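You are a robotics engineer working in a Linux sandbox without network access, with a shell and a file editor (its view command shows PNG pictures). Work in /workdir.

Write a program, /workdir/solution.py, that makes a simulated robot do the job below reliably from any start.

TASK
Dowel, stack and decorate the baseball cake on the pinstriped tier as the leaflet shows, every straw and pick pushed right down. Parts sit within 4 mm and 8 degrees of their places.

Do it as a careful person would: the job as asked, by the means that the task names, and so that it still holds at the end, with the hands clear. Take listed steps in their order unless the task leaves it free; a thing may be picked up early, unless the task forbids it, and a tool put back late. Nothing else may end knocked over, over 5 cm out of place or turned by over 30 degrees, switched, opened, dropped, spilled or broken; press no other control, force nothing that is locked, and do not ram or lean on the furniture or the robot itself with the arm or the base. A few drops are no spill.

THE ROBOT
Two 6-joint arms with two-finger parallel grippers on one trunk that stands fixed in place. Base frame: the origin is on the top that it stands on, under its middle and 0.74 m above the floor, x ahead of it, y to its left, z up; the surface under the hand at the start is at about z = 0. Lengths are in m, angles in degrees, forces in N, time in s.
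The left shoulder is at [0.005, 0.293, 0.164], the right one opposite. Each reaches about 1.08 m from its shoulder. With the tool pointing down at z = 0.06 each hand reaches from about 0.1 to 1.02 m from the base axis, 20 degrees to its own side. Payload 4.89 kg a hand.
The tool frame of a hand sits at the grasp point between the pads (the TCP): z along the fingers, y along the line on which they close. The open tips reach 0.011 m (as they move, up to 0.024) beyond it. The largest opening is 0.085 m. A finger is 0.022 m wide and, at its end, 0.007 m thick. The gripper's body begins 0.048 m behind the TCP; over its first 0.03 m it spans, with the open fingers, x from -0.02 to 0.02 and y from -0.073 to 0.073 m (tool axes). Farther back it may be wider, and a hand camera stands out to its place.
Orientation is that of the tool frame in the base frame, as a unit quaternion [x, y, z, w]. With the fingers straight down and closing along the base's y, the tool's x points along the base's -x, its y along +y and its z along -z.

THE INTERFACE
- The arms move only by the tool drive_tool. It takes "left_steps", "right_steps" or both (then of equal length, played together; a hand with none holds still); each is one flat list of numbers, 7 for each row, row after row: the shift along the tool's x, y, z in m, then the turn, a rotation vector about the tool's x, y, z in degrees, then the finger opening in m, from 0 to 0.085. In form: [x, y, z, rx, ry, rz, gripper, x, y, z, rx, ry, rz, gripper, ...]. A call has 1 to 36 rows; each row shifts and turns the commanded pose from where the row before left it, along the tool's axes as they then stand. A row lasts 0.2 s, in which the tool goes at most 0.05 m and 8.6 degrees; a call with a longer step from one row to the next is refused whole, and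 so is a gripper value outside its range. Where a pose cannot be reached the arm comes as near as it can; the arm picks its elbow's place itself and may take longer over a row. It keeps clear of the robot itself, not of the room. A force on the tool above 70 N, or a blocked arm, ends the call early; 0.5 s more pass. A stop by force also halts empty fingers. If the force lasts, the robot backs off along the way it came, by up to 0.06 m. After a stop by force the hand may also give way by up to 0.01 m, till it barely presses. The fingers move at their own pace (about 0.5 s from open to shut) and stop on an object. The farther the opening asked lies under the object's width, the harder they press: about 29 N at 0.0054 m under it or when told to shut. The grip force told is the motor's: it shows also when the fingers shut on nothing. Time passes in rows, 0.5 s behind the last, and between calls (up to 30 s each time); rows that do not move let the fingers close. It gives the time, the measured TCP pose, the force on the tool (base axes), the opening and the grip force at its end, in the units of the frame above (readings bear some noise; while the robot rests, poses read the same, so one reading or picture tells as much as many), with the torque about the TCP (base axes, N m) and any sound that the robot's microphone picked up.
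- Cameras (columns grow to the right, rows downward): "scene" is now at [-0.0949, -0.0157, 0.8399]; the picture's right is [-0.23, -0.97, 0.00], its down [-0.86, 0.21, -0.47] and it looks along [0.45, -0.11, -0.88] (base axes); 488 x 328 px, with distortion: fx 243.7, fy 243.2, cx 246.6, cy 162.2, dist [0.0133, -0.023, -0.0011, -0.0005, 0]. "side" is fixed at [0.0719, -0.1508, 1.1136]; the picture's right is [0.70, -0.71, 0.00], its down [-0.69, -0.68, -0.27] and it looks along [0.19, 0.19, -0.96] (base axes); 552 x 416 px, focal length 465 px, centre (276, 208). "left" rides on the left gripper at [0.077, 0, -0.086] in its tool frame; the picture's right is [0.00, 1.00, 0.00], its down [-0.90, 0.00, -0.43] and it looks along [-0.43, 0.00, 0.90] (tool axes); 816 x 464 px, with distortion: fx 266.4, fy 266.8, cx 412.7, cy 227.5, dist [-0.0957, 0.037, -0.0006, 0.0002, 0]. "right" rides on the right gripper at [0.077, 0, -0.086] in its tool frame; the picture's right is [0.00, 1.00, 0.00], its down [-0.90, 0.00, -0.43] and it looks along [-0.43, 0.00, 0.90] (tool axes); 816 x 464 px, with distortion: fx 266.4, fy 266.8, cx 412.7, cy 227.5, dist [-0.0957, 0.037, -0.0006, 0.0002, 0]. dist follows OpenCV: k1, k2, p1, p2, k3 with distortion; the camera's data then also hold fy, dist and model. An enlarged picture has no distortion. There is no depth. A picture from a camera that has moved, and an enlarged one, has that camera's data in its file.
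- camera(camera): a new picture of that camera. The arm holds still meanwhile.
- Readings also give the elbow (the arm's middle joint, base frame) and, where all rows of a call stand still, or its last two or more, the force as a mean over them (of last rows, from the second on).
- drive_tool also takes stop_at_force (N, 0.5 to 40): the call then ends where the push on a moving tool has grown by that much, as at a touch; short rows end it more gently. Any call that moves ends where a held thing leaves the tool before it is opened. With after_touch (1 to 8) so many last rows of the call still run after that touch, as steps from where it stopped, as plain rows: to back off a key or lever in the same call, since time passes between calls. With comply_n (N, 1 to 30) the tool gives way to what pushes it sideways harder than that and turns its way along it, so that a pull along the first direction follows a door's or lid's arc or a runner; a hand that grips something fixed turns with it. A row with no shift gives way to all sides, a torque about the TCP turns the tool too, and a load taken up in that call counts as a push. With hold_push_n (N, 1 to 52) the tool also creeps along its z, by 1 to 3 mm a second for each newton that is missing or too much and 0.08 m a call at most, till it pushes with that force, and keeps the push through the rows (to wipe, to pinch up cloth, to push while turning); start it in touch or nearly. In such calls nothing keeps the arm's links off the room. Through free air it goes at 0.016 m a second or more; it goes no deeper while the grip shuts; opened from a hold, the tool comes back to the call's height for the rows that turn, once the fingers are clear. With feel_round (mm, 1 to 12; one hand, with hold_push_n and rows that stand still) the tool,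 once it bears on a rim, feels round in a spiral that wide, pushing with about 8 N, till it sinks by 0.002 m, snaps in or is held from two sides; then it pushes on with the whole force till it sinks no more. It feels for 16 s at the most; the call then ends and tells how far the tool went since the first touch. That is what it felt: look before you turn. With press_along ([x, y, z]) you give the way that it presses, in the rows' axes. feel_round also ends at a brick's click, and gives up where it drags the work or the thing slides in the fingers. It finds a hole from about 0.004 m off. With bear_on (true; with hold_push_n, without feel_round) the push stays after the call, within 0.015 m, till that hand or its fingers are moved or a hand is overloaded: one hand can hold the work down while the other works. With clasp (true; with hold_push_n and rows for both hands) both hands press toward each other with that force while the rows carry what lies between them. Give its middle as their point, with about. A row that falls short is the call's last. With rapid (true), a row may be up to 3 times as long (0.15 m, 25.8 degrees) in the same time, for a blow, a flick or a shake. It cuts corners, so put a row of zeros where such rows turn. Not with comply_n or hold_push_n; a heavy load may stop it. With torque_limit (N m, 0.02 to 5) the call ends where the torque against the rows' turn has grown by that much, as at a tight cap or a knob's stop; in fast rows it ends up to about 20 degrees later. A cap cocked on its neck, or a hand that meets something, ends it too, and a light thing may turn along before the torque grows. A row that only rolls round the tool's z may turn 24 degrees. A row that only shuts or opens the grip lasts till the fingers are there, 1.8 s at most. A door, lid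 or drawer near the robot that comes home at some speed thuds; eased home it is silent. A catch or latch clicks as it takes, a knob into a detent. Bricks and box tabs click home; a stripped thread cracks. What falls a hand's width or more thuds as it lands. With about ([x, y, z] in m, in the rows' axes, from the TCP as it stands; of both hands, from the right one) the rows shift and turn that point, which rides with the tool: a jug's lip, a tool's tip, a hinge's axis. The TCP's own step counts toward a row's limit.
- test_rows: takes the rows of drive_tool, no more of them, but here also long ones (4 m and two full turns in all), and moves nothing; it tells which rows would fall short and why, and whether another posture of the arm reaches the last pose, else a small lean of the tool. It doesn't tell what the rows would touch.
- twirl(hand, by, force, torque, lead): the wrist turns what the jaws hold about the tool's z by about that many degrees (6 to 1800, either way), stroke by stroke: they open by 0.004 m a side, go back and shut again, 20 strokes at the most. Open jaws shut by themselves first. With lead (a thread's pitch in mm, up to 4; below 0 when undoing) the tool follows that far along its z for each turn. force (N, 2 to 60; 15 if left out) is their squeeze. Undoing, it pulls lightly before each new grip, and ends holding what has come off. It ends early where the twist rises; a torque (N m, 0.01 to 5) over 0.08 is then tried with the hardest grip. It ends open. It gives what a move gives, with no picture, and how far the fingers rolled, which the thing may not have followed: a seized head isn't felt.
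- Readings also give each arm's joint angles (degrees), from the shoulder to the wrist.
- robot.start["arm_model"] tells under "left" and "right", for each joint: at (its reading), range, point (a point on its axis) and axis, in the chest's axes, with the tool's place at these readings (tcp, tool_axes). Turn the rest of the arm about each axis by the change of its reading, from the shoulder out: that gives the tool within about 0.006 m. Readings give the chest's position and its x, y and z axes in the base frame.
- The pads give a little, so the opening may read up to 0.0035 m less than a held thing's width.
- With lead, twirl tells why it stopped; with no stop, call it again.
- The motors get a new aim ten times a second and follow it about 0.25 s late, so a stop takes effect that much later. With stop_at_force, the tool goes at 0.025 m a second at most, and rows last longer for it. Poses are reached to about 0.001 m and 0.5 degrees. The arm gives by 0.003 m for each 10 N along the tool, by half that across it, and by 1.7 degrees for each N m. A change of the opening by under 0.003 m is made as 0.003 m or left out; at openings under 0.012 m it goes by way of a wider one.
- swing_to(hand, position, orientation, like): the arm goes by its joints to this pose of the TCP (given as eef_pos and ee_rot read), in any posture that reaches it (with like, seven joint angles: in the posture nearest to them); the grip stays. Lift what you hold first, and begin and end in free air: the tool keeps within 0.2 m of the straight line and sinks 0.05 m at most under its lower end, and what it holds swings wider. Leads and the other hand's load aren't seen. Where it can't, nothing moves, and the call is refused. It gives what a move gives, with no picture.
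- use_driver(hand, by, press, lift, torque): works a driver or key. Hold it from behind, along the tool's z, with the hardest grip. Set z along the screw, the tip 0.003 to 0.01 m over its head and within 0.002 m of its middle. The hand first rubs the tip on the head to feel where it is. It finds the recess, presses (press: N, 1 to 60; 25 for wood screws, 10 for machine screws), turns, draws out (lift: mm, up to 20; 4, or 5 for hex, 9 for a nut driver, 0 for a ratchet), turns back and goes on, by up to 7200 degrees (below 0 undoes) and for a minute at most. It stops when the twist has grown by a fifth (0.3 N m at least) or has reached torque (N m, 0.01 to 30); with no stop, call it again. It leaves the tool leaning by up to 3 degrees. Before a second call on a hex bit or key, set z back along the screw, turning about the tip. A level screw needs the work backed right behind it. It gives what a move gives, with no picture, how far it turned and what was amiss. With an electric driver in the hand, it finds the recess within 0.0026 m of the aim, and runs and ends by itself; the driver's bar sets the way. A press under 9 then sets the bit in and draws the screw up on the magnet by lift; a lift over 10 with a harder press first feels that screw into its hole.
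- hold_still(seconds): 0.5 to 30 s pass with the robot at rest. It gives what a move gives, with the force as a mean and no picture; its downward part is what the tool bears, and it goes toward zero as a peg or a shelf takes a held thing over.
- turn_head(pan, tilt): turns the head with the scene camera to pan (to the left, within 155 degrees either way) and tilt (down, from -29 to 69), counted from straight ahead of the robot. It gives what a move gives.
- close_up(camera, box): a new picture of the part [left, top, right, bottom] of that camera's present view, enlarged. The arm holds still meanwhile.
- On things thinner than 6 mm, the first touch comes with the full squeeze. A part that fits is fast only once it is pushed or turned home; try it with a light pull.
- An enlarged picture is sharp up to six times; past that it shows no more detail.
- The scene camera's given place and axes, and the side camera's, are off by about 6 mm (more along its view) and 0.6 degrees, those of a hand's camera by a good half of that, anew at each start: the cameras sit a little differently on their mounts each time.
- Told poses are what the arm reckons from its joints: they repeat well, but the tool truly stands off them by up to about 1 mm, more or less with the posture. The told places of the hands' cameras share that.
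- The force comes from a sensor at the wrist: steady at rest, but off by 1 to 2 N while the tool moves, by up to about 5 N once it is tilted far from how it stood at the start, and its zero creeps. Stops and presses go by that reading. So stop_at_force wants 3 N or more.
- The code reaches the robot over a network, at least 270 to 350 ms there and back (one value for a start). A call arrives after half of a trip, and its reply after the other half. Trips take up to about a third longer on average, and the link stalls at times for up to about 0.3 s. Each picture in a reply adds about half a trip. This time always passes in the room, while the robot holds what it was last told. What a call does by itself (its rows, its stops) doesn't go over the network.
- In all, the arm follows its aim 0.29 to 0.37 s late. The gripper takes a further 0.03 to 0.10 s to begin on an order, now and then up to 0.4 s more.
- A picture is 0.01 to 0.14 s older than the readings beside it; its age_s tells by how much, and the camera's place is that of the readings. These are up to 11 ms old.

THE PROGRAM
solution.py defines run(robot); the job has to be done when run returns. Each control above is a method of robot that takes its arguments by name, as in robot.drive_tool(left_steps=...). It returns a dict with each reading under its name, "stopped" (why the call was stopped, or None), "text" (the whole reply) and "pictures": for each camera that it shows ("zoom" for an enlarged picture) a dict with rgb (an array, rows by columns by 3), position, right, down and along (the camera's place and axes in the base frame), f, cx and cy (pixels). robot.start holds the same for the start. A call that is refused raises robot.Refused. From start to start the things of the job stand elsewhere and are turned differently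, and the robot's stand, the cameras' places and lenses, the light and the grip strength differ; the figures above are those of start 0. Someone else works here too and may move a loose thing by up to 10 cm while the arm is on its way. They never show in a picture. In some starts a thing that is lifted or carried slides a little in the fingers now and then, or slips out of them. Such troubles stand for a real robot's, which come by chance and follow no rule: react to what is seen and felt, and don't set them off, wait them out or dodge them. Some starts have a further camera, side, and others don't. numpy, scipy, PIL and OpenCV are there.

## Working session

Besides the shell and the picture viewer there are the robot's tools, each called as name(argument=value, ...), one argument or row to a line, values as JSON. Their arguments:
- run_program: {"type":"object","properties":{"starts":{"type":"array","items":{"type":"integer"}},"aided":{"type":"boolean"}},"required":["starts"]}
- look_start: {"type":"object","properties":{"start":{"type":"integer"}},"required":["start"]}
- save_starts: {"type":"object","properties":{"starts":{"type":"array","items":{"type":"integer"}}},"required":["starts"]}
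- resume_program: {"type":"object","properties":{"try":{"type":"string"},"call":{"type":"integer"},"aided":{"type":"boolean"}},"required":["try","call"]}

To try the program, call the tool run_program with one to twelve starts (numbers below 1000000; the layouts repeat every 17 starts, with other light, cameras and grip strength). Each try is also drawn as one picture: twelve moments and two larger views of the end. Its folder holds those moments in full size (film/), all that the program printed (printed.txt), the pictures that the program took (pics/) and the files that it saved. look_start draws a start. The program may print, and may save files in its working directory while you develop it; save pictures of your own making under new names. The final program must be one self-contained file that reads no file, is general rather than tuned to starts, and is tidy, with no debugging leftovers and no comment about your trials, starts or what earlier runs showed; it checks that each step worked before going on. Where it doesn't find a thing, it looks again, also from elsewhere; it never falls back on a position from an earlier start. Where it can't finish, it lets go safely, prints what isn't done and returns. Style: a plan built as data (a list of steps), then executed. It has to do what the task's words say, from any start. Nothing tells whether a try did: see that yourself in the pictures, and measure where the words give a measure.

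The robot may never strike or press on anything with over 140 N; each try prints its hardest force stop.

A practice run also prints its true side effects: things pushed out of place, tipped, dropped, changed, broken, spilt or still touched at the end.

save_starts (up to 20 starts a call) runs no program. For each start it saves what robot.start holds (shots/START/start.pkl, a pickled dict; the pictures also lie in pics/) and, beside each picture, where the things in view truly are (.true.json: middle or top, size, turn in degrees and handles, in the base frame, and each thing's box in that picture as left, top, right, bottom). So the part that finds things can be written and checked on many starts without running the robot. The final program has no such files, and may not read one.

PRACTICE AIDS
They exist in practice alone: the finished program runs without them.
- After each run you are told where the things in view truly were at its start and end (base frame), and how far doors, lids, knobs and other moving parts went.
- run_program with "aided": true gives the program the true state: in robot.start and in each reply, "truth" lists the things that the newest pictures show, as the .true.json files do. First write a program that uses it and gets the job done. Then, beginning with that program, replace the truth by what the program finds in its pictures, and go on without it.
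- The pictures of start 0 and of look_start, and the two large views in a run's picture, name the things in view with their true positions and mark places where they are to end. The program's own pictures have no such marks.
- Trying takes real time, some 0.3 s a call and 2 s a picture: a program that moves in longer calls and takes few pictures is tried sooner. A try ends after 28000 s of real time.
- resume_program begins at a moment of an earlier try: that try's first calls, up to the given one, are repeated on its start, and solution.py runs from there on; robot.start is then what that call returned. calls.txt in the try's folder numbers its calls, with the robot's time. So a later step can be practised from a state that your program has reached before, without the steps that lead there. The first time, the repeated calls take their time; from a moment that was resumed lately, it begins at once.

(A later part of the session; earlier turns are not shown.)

```bash
cd /workdir; cat src/p8_grass.py src/p9_ball.py src/p9z_plan.py
```

```text
# ---------------------------------------------------------------- the grass tier

CLASP_OPENING, CLASP_PUSH, STAND_OFF = 0.07, 8.0, 0.012
CLASP_LEANS = (22, 26, 30, 38, 46, -12, -22)
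CARRY_HEIGHT = 0.218
ROD_DITHER = [np.zeros(3)] + ring(0.0035, range(0, 360, 60)) + ring(0.0065, range(30, 390, 40))


@dataclass(frozen=True)
class Side:
    """How one hand's open fingers lie against the grass tier."""
    azimuth: float
    lean: float         # outward; above 0 with the camera on the inside, else on the outside

    def pose(self, foot, twist=0.0, stand_off=0.0):
        sine, cosine = np.sin(np.radians(abs(self.lean))), np.cos(np.radians(self.lean))
        reach, azimuth = finger_reach(CLASP_OPENING), self.azimuth + twist
        radius = np.sqrt(GRASS_RADIUS ** 2 - CLASP_OPENING ** 2 / 4) + reach * sine + 0.011 * cosine - 0.004
        height = 0.044 + reach * cosine - 0.011 * sine
        return (foot + (radius + stand_off) * toward(azimuth) + height * UP,
                fingers_down(azimuth + 180 * (self.lean > 0), self.lean))

    def postures(self, arm, stations):
        return arm.solve(*map(np.array, zip(*(self.pose(*station) for station in stations))))


def clasp_stations(start, goal, twist):
    """The tier's way as (foot, twist, stand-off of the hands)."""
    high = [at_height(foot, CARRY_HEIGHT) for foot in (start, goal)]
    return [(start, 0, STAND_OFF), (start, 0, 0), (start + 0.08 * UP, 0, STAND_OFF),
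            *((high[0] + share * (high[1] - high[0]), share * twist, 0) for share in np.linspace(0, 1, 5)),
            (goal + 0.05 * UP, twist, STAND_OFF), (goal, twist, 0), (goal, twist, STAND_OFF)]


def crowding(gap):
    """The cost of tight gaps; inf if one is too tight."""
    cost = ((np.maximum(0.015 - gap, 0) / 0.005) ** 2).sum(-1)
    return np.where((gap < LEAST_GAP + 0.0005).any(-1), np.inf, cost)


def plan_clasp(rig, grass, goal, twist):
    """The best way to carry the tier between both hands, as (cost, sides, twist), or None."""
    stations, options = clasp_stations(grass.foot, goal, twist), []
    for hand, offset in zip(rig.hands, (0, 180)):
        sides = [Side(azimuth + offset, lean) for azimuth in range(0, 360, 6) for lean in CLASP_LEANS]
        joints = np.array([side.postures(hand.arm, stations) for side in sides])
        fluent = np.flatnonzero(abs(np.diff(joints, axis=1)).max((1, 2)) < 60)
        space = hand.space([grass], partner=False)
        gap = space.gaps(joints[fluent].reshape(-1, 6), CLASP_OPENING).reshape(-1, len(stations), LOAD + 1).min(1)
        gap[:, HOUSING] = np.minimum(gap[:, HOUSING], space.shoulder_gap(hand.joints[0], joints[fluent, -1, 0]))
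        cost = crowding(gap) + np.maximum(25 - joints[fluent, :, 2].min(1), 0) / 5
        options.append([(c + 3 * (sides[i].lean < 0) + abs(abs(sides[i].lean) - 36) / 20, sides[i], joints[i])
                        for c, i in zip(cost, fluent) if np.isfinite(c)])
    pairs = [(a, b) for a, b in itertools.product(*options)
             if b[1].azimuth - a[1].azimuth == 180 and max(a[1].lean, b[1].lean) > 0]
    best = None
    for a, b in sorted(pairs, key=lambda pair: pair[0][0] + pair[1][0]):
        if best and best[0] <= a[0] + b[0]:
            break
        bodies = [hand.arm.body(option[2], CLASP_OPENING)[:2] for hand, option in zip(rig.hands, (a, b))]
        gap = gap_between(*bodies[0], *bodies[1]).min()
        cost = a[0] + b[0] + (max(0.03 - gap, 0) / 0.01) ** 2
        if gap > 0.008 and (best is None or cost < best[0]):
            best = (cost, (a[1], b[1]), twist)
    return best


def best_clasp(rig):
    """The hands' sides and the turn for stacking the grass tier, or None."""
    grass, base = rig.the('grass'), rig.the('base')
    least = wrap(base.yaw - grass.yaw, 120)
    plans = [plan_clasp(rig, grass, base.top, twist)
             for twist in (least, least - 120 * np.sign(least)) if abs(twist) < 95]
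    return min(filter(None, plans), key=lambda plan: plan[0] + abs(plan[2]) / 20, default=(0, None, 0))[1:]


def rehearse_grass(rig):
    if best_clasp(rig)[0] is None:
        return False
    grass, base = rig.the('grass'), rig.the('base')
    grass.foot, grass.yaw, grass.on = base.top, base.yaw, base
    return True


class Clasp:
    """Both hands, with the grass tier between their open fingers."""

    def __init__(self, rig, sides):
        self.rig, self.sides, self.grass = rig, dict(zip(rig.hands, sides)), rig.the('grass')
        self.eye = min(rig.hands, key=lambda hand: abs(self.sides[hand].lean - 28))

    middle = property(lambda self: (self.rig.left.position + self.rig.right.position) / 2)
    force = property(lambda self: self.rig.left.force + self.rig.right.force)

    def poses(self, rise, stand_off):
        return {hand: side.pose(self.grass.foot + rise * UP, 0, stand_off) for hand, side in self.sides.items()}

    def move(self, poses, step, **options):
        """Takes each hand straight to its pose."""
        for _ in range(4):
            way = max(np.linalg.norm(position - hand.position) for hand, (position, _) in poses.items())
            shares = np.r_[eased(np.array([0, way / step + 1e-6])), 1, 1]
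            stopped = self.rig.drive({hand: hand.between(*pose, shares) for hand, pose in poses.items()},
                                     **options)
            self.eye.check(stopped)
            if not stopped:
                return

    def sight(self):
        """Notes where the tier stands, by a picture from between the fingers."""
        view = close_up(self.eye, self.grass.top, 0.07)
        keepv(view, 'clasp')  # dev
        seen = fit_tier(view, self.grass, 0.007)
        if seen is None:
            raise Trouble('the grass tier is not where it was')
        note('grass', ((seen.foot - self.grass.foot) * 1000).round(1), round(seen.yaw - self.grass.yaw, 1))  # dev
        self.grass.foot = seen.foot

    def reach(self):
        """Brings the hands beside the tier."""
        above = {hand: hand.arm.solve(*pose)[0] for hand, pose in self.poses(0.08, STAND_OFF).items()}
        first, second = sorted(above, key=lambda hand: -hand.arm.distance(self.grass.foot))
        for hand in above:
            hand.opening = CLASP_OPENING
        second.make_way(np.linspace(first.joints, above[first], 8))
        first.travel(above[first])
        if second.way_to(above[second])[1] < -0.005:
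            first.make_way(densely(second.way_to(above[second], partner=False)[0] or [above[second]] * 2)[::-3])
            second.travel(above[second])
            first.travel(above[first], shoo=False)
        else:
            second.travel(above[second], shoo=False)
        self.sight()
        try:
            self.move(self.poses(0, STAND_OFF), 0.004, stop_at_force=5)
            self.sight()
        except Trouble:
            self.withdraw()
            raise

    def withdraw(self):
        self.move({hand: (at_height(hand.position, self.grass.top[2] + 0.08), hand.axes) for hand in self.sides}, 0.02)

    def close(self):
        self.move(self.poses(0, 0.002), 0.002)
        for _ in range(3):
            self.carry(self.grass.foot, rest=12)
            across = unit(self.rig.left.position - self.rig.right.position)
            if (self.rig.left.force - self.rig.right.force) @ across / 2 > 0.7 * CLASP_PUSH:
                return
        raise Trouble('the hands find nothing between them')

    def open(self):
        self.move({hand: (hand.position + STAND_OFF * unit(at_height(hand.position - self.middle, 0)), hand.axes)
                   for hand in self.sides}, 0.004)
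        self.withdraw()

    def carry(self, foot, yaw=None, step=0.012, rest=0):
        """Takes the tier straight to this place and yaw, with both hands pressing on it."""
        rig, grass = self.rig, self.grass
        for _ in range(6):
            shift, twist = foot - grass.foot, 0.0 if yaw is None else yaw - grass.yaw
            shares = eased(np.array([0, max(np.linalg.norm(shift) / step, abs(twist) / 3, 1e-6)]))
            parts, steps = np.r_[np.diff(shares, prepend=0), np.zeros(rest)], {}
            for hand in rig.hands:
                axes, rows = hand.axes, []
                for part in parts[:36]:
                    rows += [*(axes.T @ shift * part), *(axes.T @ UP * twist * part), CLASP_OPENING]
                    axes = turn('z', twist * part) @ axes
                steps[f'{hand.name}_steps'] = np.round(rows, 6).tolist()
            about = rig.right.axes.T @ (grass.foot + 0.04 * UP - rig.right.position)
            before, axes = self.middle, self.eye.axes
            stopped = rig.call('drive_tool', **steps, about=about.tolist(), clasp=True,
                               hold_push_n=CLASP_PUSH)['stopped']
            turned = heading((self.eye.axes @ axes.T)[:, 0])
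            grass.foot = self.middle + turn('z', turned) @ (grass.foot - before)
            grass.yaw += turned
            note('carry', stopped or '', grass.foot, rig.left.force, rig.right.force)  # dev
            self.eye.check(stopped)
            if not stopped and len(parts) <= 36:
                break
        if np.linalg.norm(foot - grass.foot) > 0.006:
            raise Trouble('the hands fall short with the grass tier')

    def lift(self, height, step=0.012):
        self.carry(at_height(self.grass.foot, height), step=step)

    def lower(self, height, step):
        """Goes down in steps, giving way sideways, till something takes the weight; tells whether it did."""
        free, aim = self.force, self.grass.foot.copy()
        while aim[2] > height + 1e-4:
            push = self.force - free
            if np.hypot(*push[:2]) > 2:
                aim += 0.0007 * unit(at_height(push, 0))
            aim[2] = max(aim[2] - step, height)
            self.carry(aim, step=0.004)
            if (self.force - free)[2] > 3.5:
                return True
        return False

    def centre_hole(self):
        """Where the camera sees the held tier's middle hole."""
        view = close_up(self.eye, self.grass.top, 0.07)
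        keepv(view, 'held_grass')  # dev
        edges = Edges(view, self.grass.top, 0.0003)
        shift, score = edges.slide(hole_outline(self.grass.top, ROD_HOLE), 0.008, 0.0004)
        note('centre', round(score, 2), (shift * 1000).round(1), brief(tr(self.rig, 'grass')))  # dev
        if score < 0.3:
            raise Trouble('the grass tier is not between the hands')
        return self.grass.foot + shift

    def thread(self, rod):
        """Lowers the tier over the rod, till the rod shows above it."""
        miss = at_height(self.centre_hole() - self.grass.foot, 0)
        for offset in ROD_DITHER:
            self.carry(rod.top + offset - miss / 2 + 0.009 * UP, step=0.003)
            if not self.lower(rod.top[2] - 0.008, 0.0017):
                break
            self.lift(rod.top[2] + 0.009, step=0.003)
        else:
            raise Trouble('the grass tier does not find the rod')
        self.lower(BASE_TOP + 0.012, 0.008)
        seen = replace(rod, foot=at_height(self.grass.foot, rod.foot[2]))
        view = close_up(self.eye, [rod.top, self.grass.top], 0.03)
        keepv(view, 'threaded')  # dev
        note('threaded', round(fit_stick(view, seen)[1], 2), likeness([view], seen))  # dev
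        if self.grass.top[2] > rod.top[2] - 0.01 or fit_stick(view, seen)[1] < 0.2:
            raise Trouble('the rod does not come through the grass tier')

    def land(self, height):
        self.lift(height + 0.009, step=0.004)
        self.lower(height - 0.004, 0.0013)
        self.grass.foot = at_height(self.grass.foot, height)
        self.open()


def stack_grass(rig):
    grass, base, rod = rig.the('grass'), rig.the('base'), rig.the('rod')
    if not grass.placed:
        examine(rig.hands, grass)
        sides, twist = best_clasp(rig)
        if sides is None:
            raise Trouble('the hands cannot both get at the grass tier')
        note(sides, twist)  # dev
        clasp = Clasp(rig, sides)
        clasp.reach()
        start = replace(grass)
        try:
            clasp.close()
            clasp.lift(0.015, step=0.004)
            clasp.centre_hole()
            clasp.lift(CARRY_HEIGHT)
            clasp.carry(at_height(rod.foot, CARRY_HEIGHT), start.yaw + twist)
            clasp.thread(rod)
        except Trouble:
            if apart(grass.foot, start.foot) > 0.01:
                clasp.lift(CARRY_HEIGHT, step=0.006)
                clasp.carry(at_height(start.foot, CARRY_HEIGHT), start.yaw)
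            clasp.land(0.0)
            raise
        clasp.land(BASE_TOP)
        grass.on = base
    examine(rig.hands, grass)
    note('stacked', (grass.foot - base.foot)[:2] * 1000, wrap(grass.yaw - base.yaw, 120), brief(tr(rig, 'grass', 'pinstr')))  # dev
    if apart(grass.foot, base.foot) > 0.006 or abs(wrap(grass.yaw - base.yaw, 120)) > 7:
        raise Trouble('the grass tier does not sit right')


# ---------------------------------------------------------------- the ball

BALL_OPENING, BALL_PINCH, BALL_SQUEEZE = 0.085, 0.0765, 10.0
BALL_GRIP, BALL_LOOK = 0.026, 0.07      # from the ball's middle back to the TCP


def ball_job(rig):
    ball, grass, rod = rig.the('ball'), rig.the('grass'), rig.the('rod')
    pick = Visit(ball.foot + BALL_MIDDLE * UP, CARRY_HEIGHT, BALL_OPENING, [ball.top], [ball], back=BALL_GRIP)
    place = Visit(at_height(rod.foot, grass.top[2] + BALL_MIDDLE), CARRY_HEIGHT - grass.top[2], BALL_OPENING,
                  [], [ball], back=BALL_GRIP)
    return Job(pick, place, turns=[rig.the('base').yaw - ball.yaw], tilts=(0, 6, -6, 11, -11), tilt_axis='x')


def rehearse_ball(rig):
    if not can_do(rig, ball_job(rig)):
        return False
    ball, grass = rig.the('ball'), rig.the('grass')
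    ball.foot, ball.yaw, ball.on = grass.top, rig.the('base').yaw, grass
    return True


def behind(top, axes, distance):
    """The TCP's place at this distance from the middle of a ball with this top."""
    return top + (BALL_MIDDLE - BALL_TOP) * UP - distance * axes[:, 2]


def sight_rod(stance):
    """Where the rod's top is, as seen from the pose from which the hand will also see the ball's top."""
    hand, axes, rod = stance.hand, stance.place_axes, stance.hand.rig.the('rod')
    hand.travel(stance.placing[-1])
    try:
        hand.go(behind(rod.top, axes, BALL_LOOK), axes, step=0.005, stop_at_force=5)
        view = close_up(hand, [rod.top, rod.top - 0.03 * UP], 0.025)
    finally:
        hand.rise(0.04)
    seen, score = fit_stick(view, rod)
    keepv(view, 'rod_top')  # dev
    note('rod', round(score, 2), ((seen.foot - rod.foot) * 1000).round(1))  # dev
    if score < 0.2:
        raise Trouble('the rod is not where it was')
    return seen.top


def sight_ball(hand, ball):
    view = close_up(hand, ball.top, 0.03)
    keepv(view, 'pre_ball')  # dev
    seen = fit_tier(view, ball, 0.006)
    if seen is None:
        raise Trouble('the ball is not where it was')
    note('ball', ((seen.foot - ball.foot) * 1000).round(1))  # dev
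    ball.foot = seen.foot


def take_ball(stance):
    """Pinches the ball above its widest part, no harder than it takes, and lifts it straight up."""
    hand, axes, ball = stance.hand, stance.pick_axes, stance.hand.rig.the('ball')
    hand.travel(stance.picking[1])
    try:
        sight_ball(hand, ball)
        hand.go(behind(ball.top, axes, BALL_LOOK), axes, step=0.005, stop_at_force=4)
        sight_ball(hand, ball)
        hand.go(behind(ball.top, axes, BALL_GRIP + 0.008), axes, step=0.003, stop_at_force=4)
        hand.feel(behind(ball.top, axes, BALL_GRIP - 0.004), axes)
        for opening in BALL_PINCH - np.array([0, 0.003, 0.006]):
            hand.grip(opening)
            note('pinch', ((hand.position - ball.foot) * 1000).round(1), hand.width, hand.squeeze)  # dev
            if hand.squeeze > BALL_SQUEEZE * (1 if opening == BALL_PINCH else 0.5):
                break
        if not hand.gripping:
            raise Trouble('the fingers have missed the ball')
        hand.take(ball)
        hand.rise(0.03, step=0.004)
        hand.rise(CARRY_HEIGHT - 0.03, step=0.012)
    except Trouble:
        if not hand.gripping:
            hand.release(BALL_OPENING)
            hand.go(at_height(hand.position, max(hand.position[2], 0.16)))
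        raise


def thread_ball(hand, axes, rod_top, seat):
    """Lowers the held ball over the rod till it sits at the height `seat`."""
    for offset in ROD_DITHER:
        level = rod_top + offset - axes @ hand.hold
        touched = (hand.feel(level + 0.008 * UP, axes, step=0.003)
                   or hand.feel(level - 0.008 * UP, axes, step=0.0008))
        note('thread', touched, ((hand.position - level) * 1000).round(1), hand.squeeze)  # dev
        if not touched:
            hand.feel(level + (seat - rod_top[2] - 0.004) * UP, axes, force=4)
            note('seat', hand.held_foot, hand.squeeze, hand.force)  # dev
            if hand.held_foot[2] < seat + 0.012:
                return
        hand.go(level + 0.014 * UP, step=0.004)
    raise Trouble('the ball does not find the rod')


def leave_ball(hand):
    hand.release(BALL_OPENING)
    hand.go(hand.position - 0.07 * hand.axes[:, 2], step=0.012)


def return_ball(stance):
    """Sets the held ball down where it stood."""
    hand, spot = stance.hand, stance.job.pick.tcp(stance.pick_axes)
    if apart(hand.position, spot) > 0.015:
        hand.go(at_height(hand.position, spot[2] + CARRY_HEIGHT), step=0.008)
        hand.travel(stance.picking[-1], pace=0.4)
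    hand.go(at_height(hand.position, spot[2] + 0.015), step=0.012)
    hand.feel(at_height(hand.position, spot[2] - 0.005))
    leave_ball(hand)


def stack_ball(rig):
    ball, grass, base = rig.the('ball'), rig.the('grass'), rig.the('base')
    if not ball.placed:
        examine(rig.hands, ball)
        stance = choose_stance(rig, ball_job(rig))
        hand = stance.hand
        hand.opening = BALL_OPENING
        rod_top = sight_rod(stance)
        try:
            take_ball(stance)
            hand.travel(stance.placing[-1], pace=0.4)
            thread_ball(hand, stance.place_axes, rod_top, grass.top[2])
        except Trouble:
            if hand.held and hand.gripping:
                return_ball(stance)
            raise
        ball.foot, ball.yaw, ball.on = at_height(hand.held_foot, grass.top[2]), base.yaw, grass
        leave_ball(hand)
    examine(rig.hands, ball)
    note('stacked', (ball.foot - base.foot)[:2] * 1000, wrap(ball.yaw - base.yaw), brief(tr(rig, 'baseball', 'pinstr')))  # dev
    if apart(ball.foot, base.foot) > 0.006 or abs(wrap(ball.yaw - base.yaw)) > 7:
        raise Trouble('the ball does not sit right')


# ---------------------------------------------------------------- the plan

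@dataclass
class Step:
    name: str
    perform: callable
    rehearse: callable = None
    arguments: tuple = ()
    concerns: tuple = ()        # what is looked at anew before another attempt
    attempts: int = 4


def stick_steps(kind, tier, holes, turn=0.0):
    return [Step(f'{kind} {number}' if len(holes) > 1 else kind, set_stick, rehearse_stick,
                 (Seat(kind, tier, hole, turn),), (kind, 'base', tier))
            for number, hole in enumerate(holes, 1)]


BUILD = [
    *stick_steps('long straw', 'base', STRAW_HOLES),
    *stick_steps('rod', 'base', [np.zeros(3)]),
    Step('grass tier', stack_grass, rehearse_grass, concerns=('base',)),
    *stick_steps('short straw', 'grass', GRASS_HOLES),
    Step('ball', stack_ball, rehearse_ball, concerns=('base',), attempts=8),
    *stick_steps('candle', 'base', CANDLE_HOLES),
    *stick_steps('red pennant', 'base', PENNANT_HOLES[:1], -90),
    *stick_steps('yellow pennant', 'base', PENNANT_HOLES[1:], 90),
    *stick_steps('star', 'ball', [np.zeros(3)], 90),
]
PLAN = [
    Step('finding the parts', find_things, attempts=2),
    Step('checking the cameras', check_cameras),
    Step('measuring the parts', measure_things),
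    *BUILD,
]


def let_go(rig):
    """Sets down whatever a hand still holds, on what lies under it."""
    for hand in rig.hands:
        if hand.held and hand.gripping:
            hand.feel(at_height(hand.position, 0.03), step=0.002)
        if hand.held:
            hand.release(min(hand.width + 0.02, 0.085))
            hand.rise(0.05)


def review(rig, kinds):
    """Looks anew at these tiers, and at the racks of these sticks."""
    for kind in dict.fromkeys(kinds):
        things = rig.all(kind) if kind in TOPS else [stick.on for stick in rig.all(kind, placed=False)]
        for thing in things[:1]:
            examine(rig.hands, thing)


def clear_hands(rig):
    """Takes both arms away from the cake."""
    for hand in rig.hands:
        hand.make_way_of(rig)


def achieve(rig, step):
    """Tries a step till it has worked; tells whether it has."""
    for attempt in range(step.attempts):
        note('==', step.name)  # dev
        try:
            if attempt:
                let_go(rig)
                review(rig, step.concerns)
            step.perform(rig, *step.arguments)
            save_world(rig, 'w_' + step.name.replace(' ', '_'))  # dev
            return True
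        except Trouble as trouble:
            print(f'{step.name}: {trouble}')
            note('TROUBLE', trouble)  # dev
    return False


def run(robot):
    rig = Rig(robot)
    DEV['rig'] = rig  # dev
    left_to_do = list(PLAN)
    left_to_do = DEV.get('resume', lambda rig, steps: steps)(rig, left_to_do)  # dev
    while left_to_do and achieve(rig, left_to_do[0]):
        left_to_do.pop(0)
    print('not done: ' + ', '.join(step.name for step in left_to_do) if left_to_do else 'done')
```

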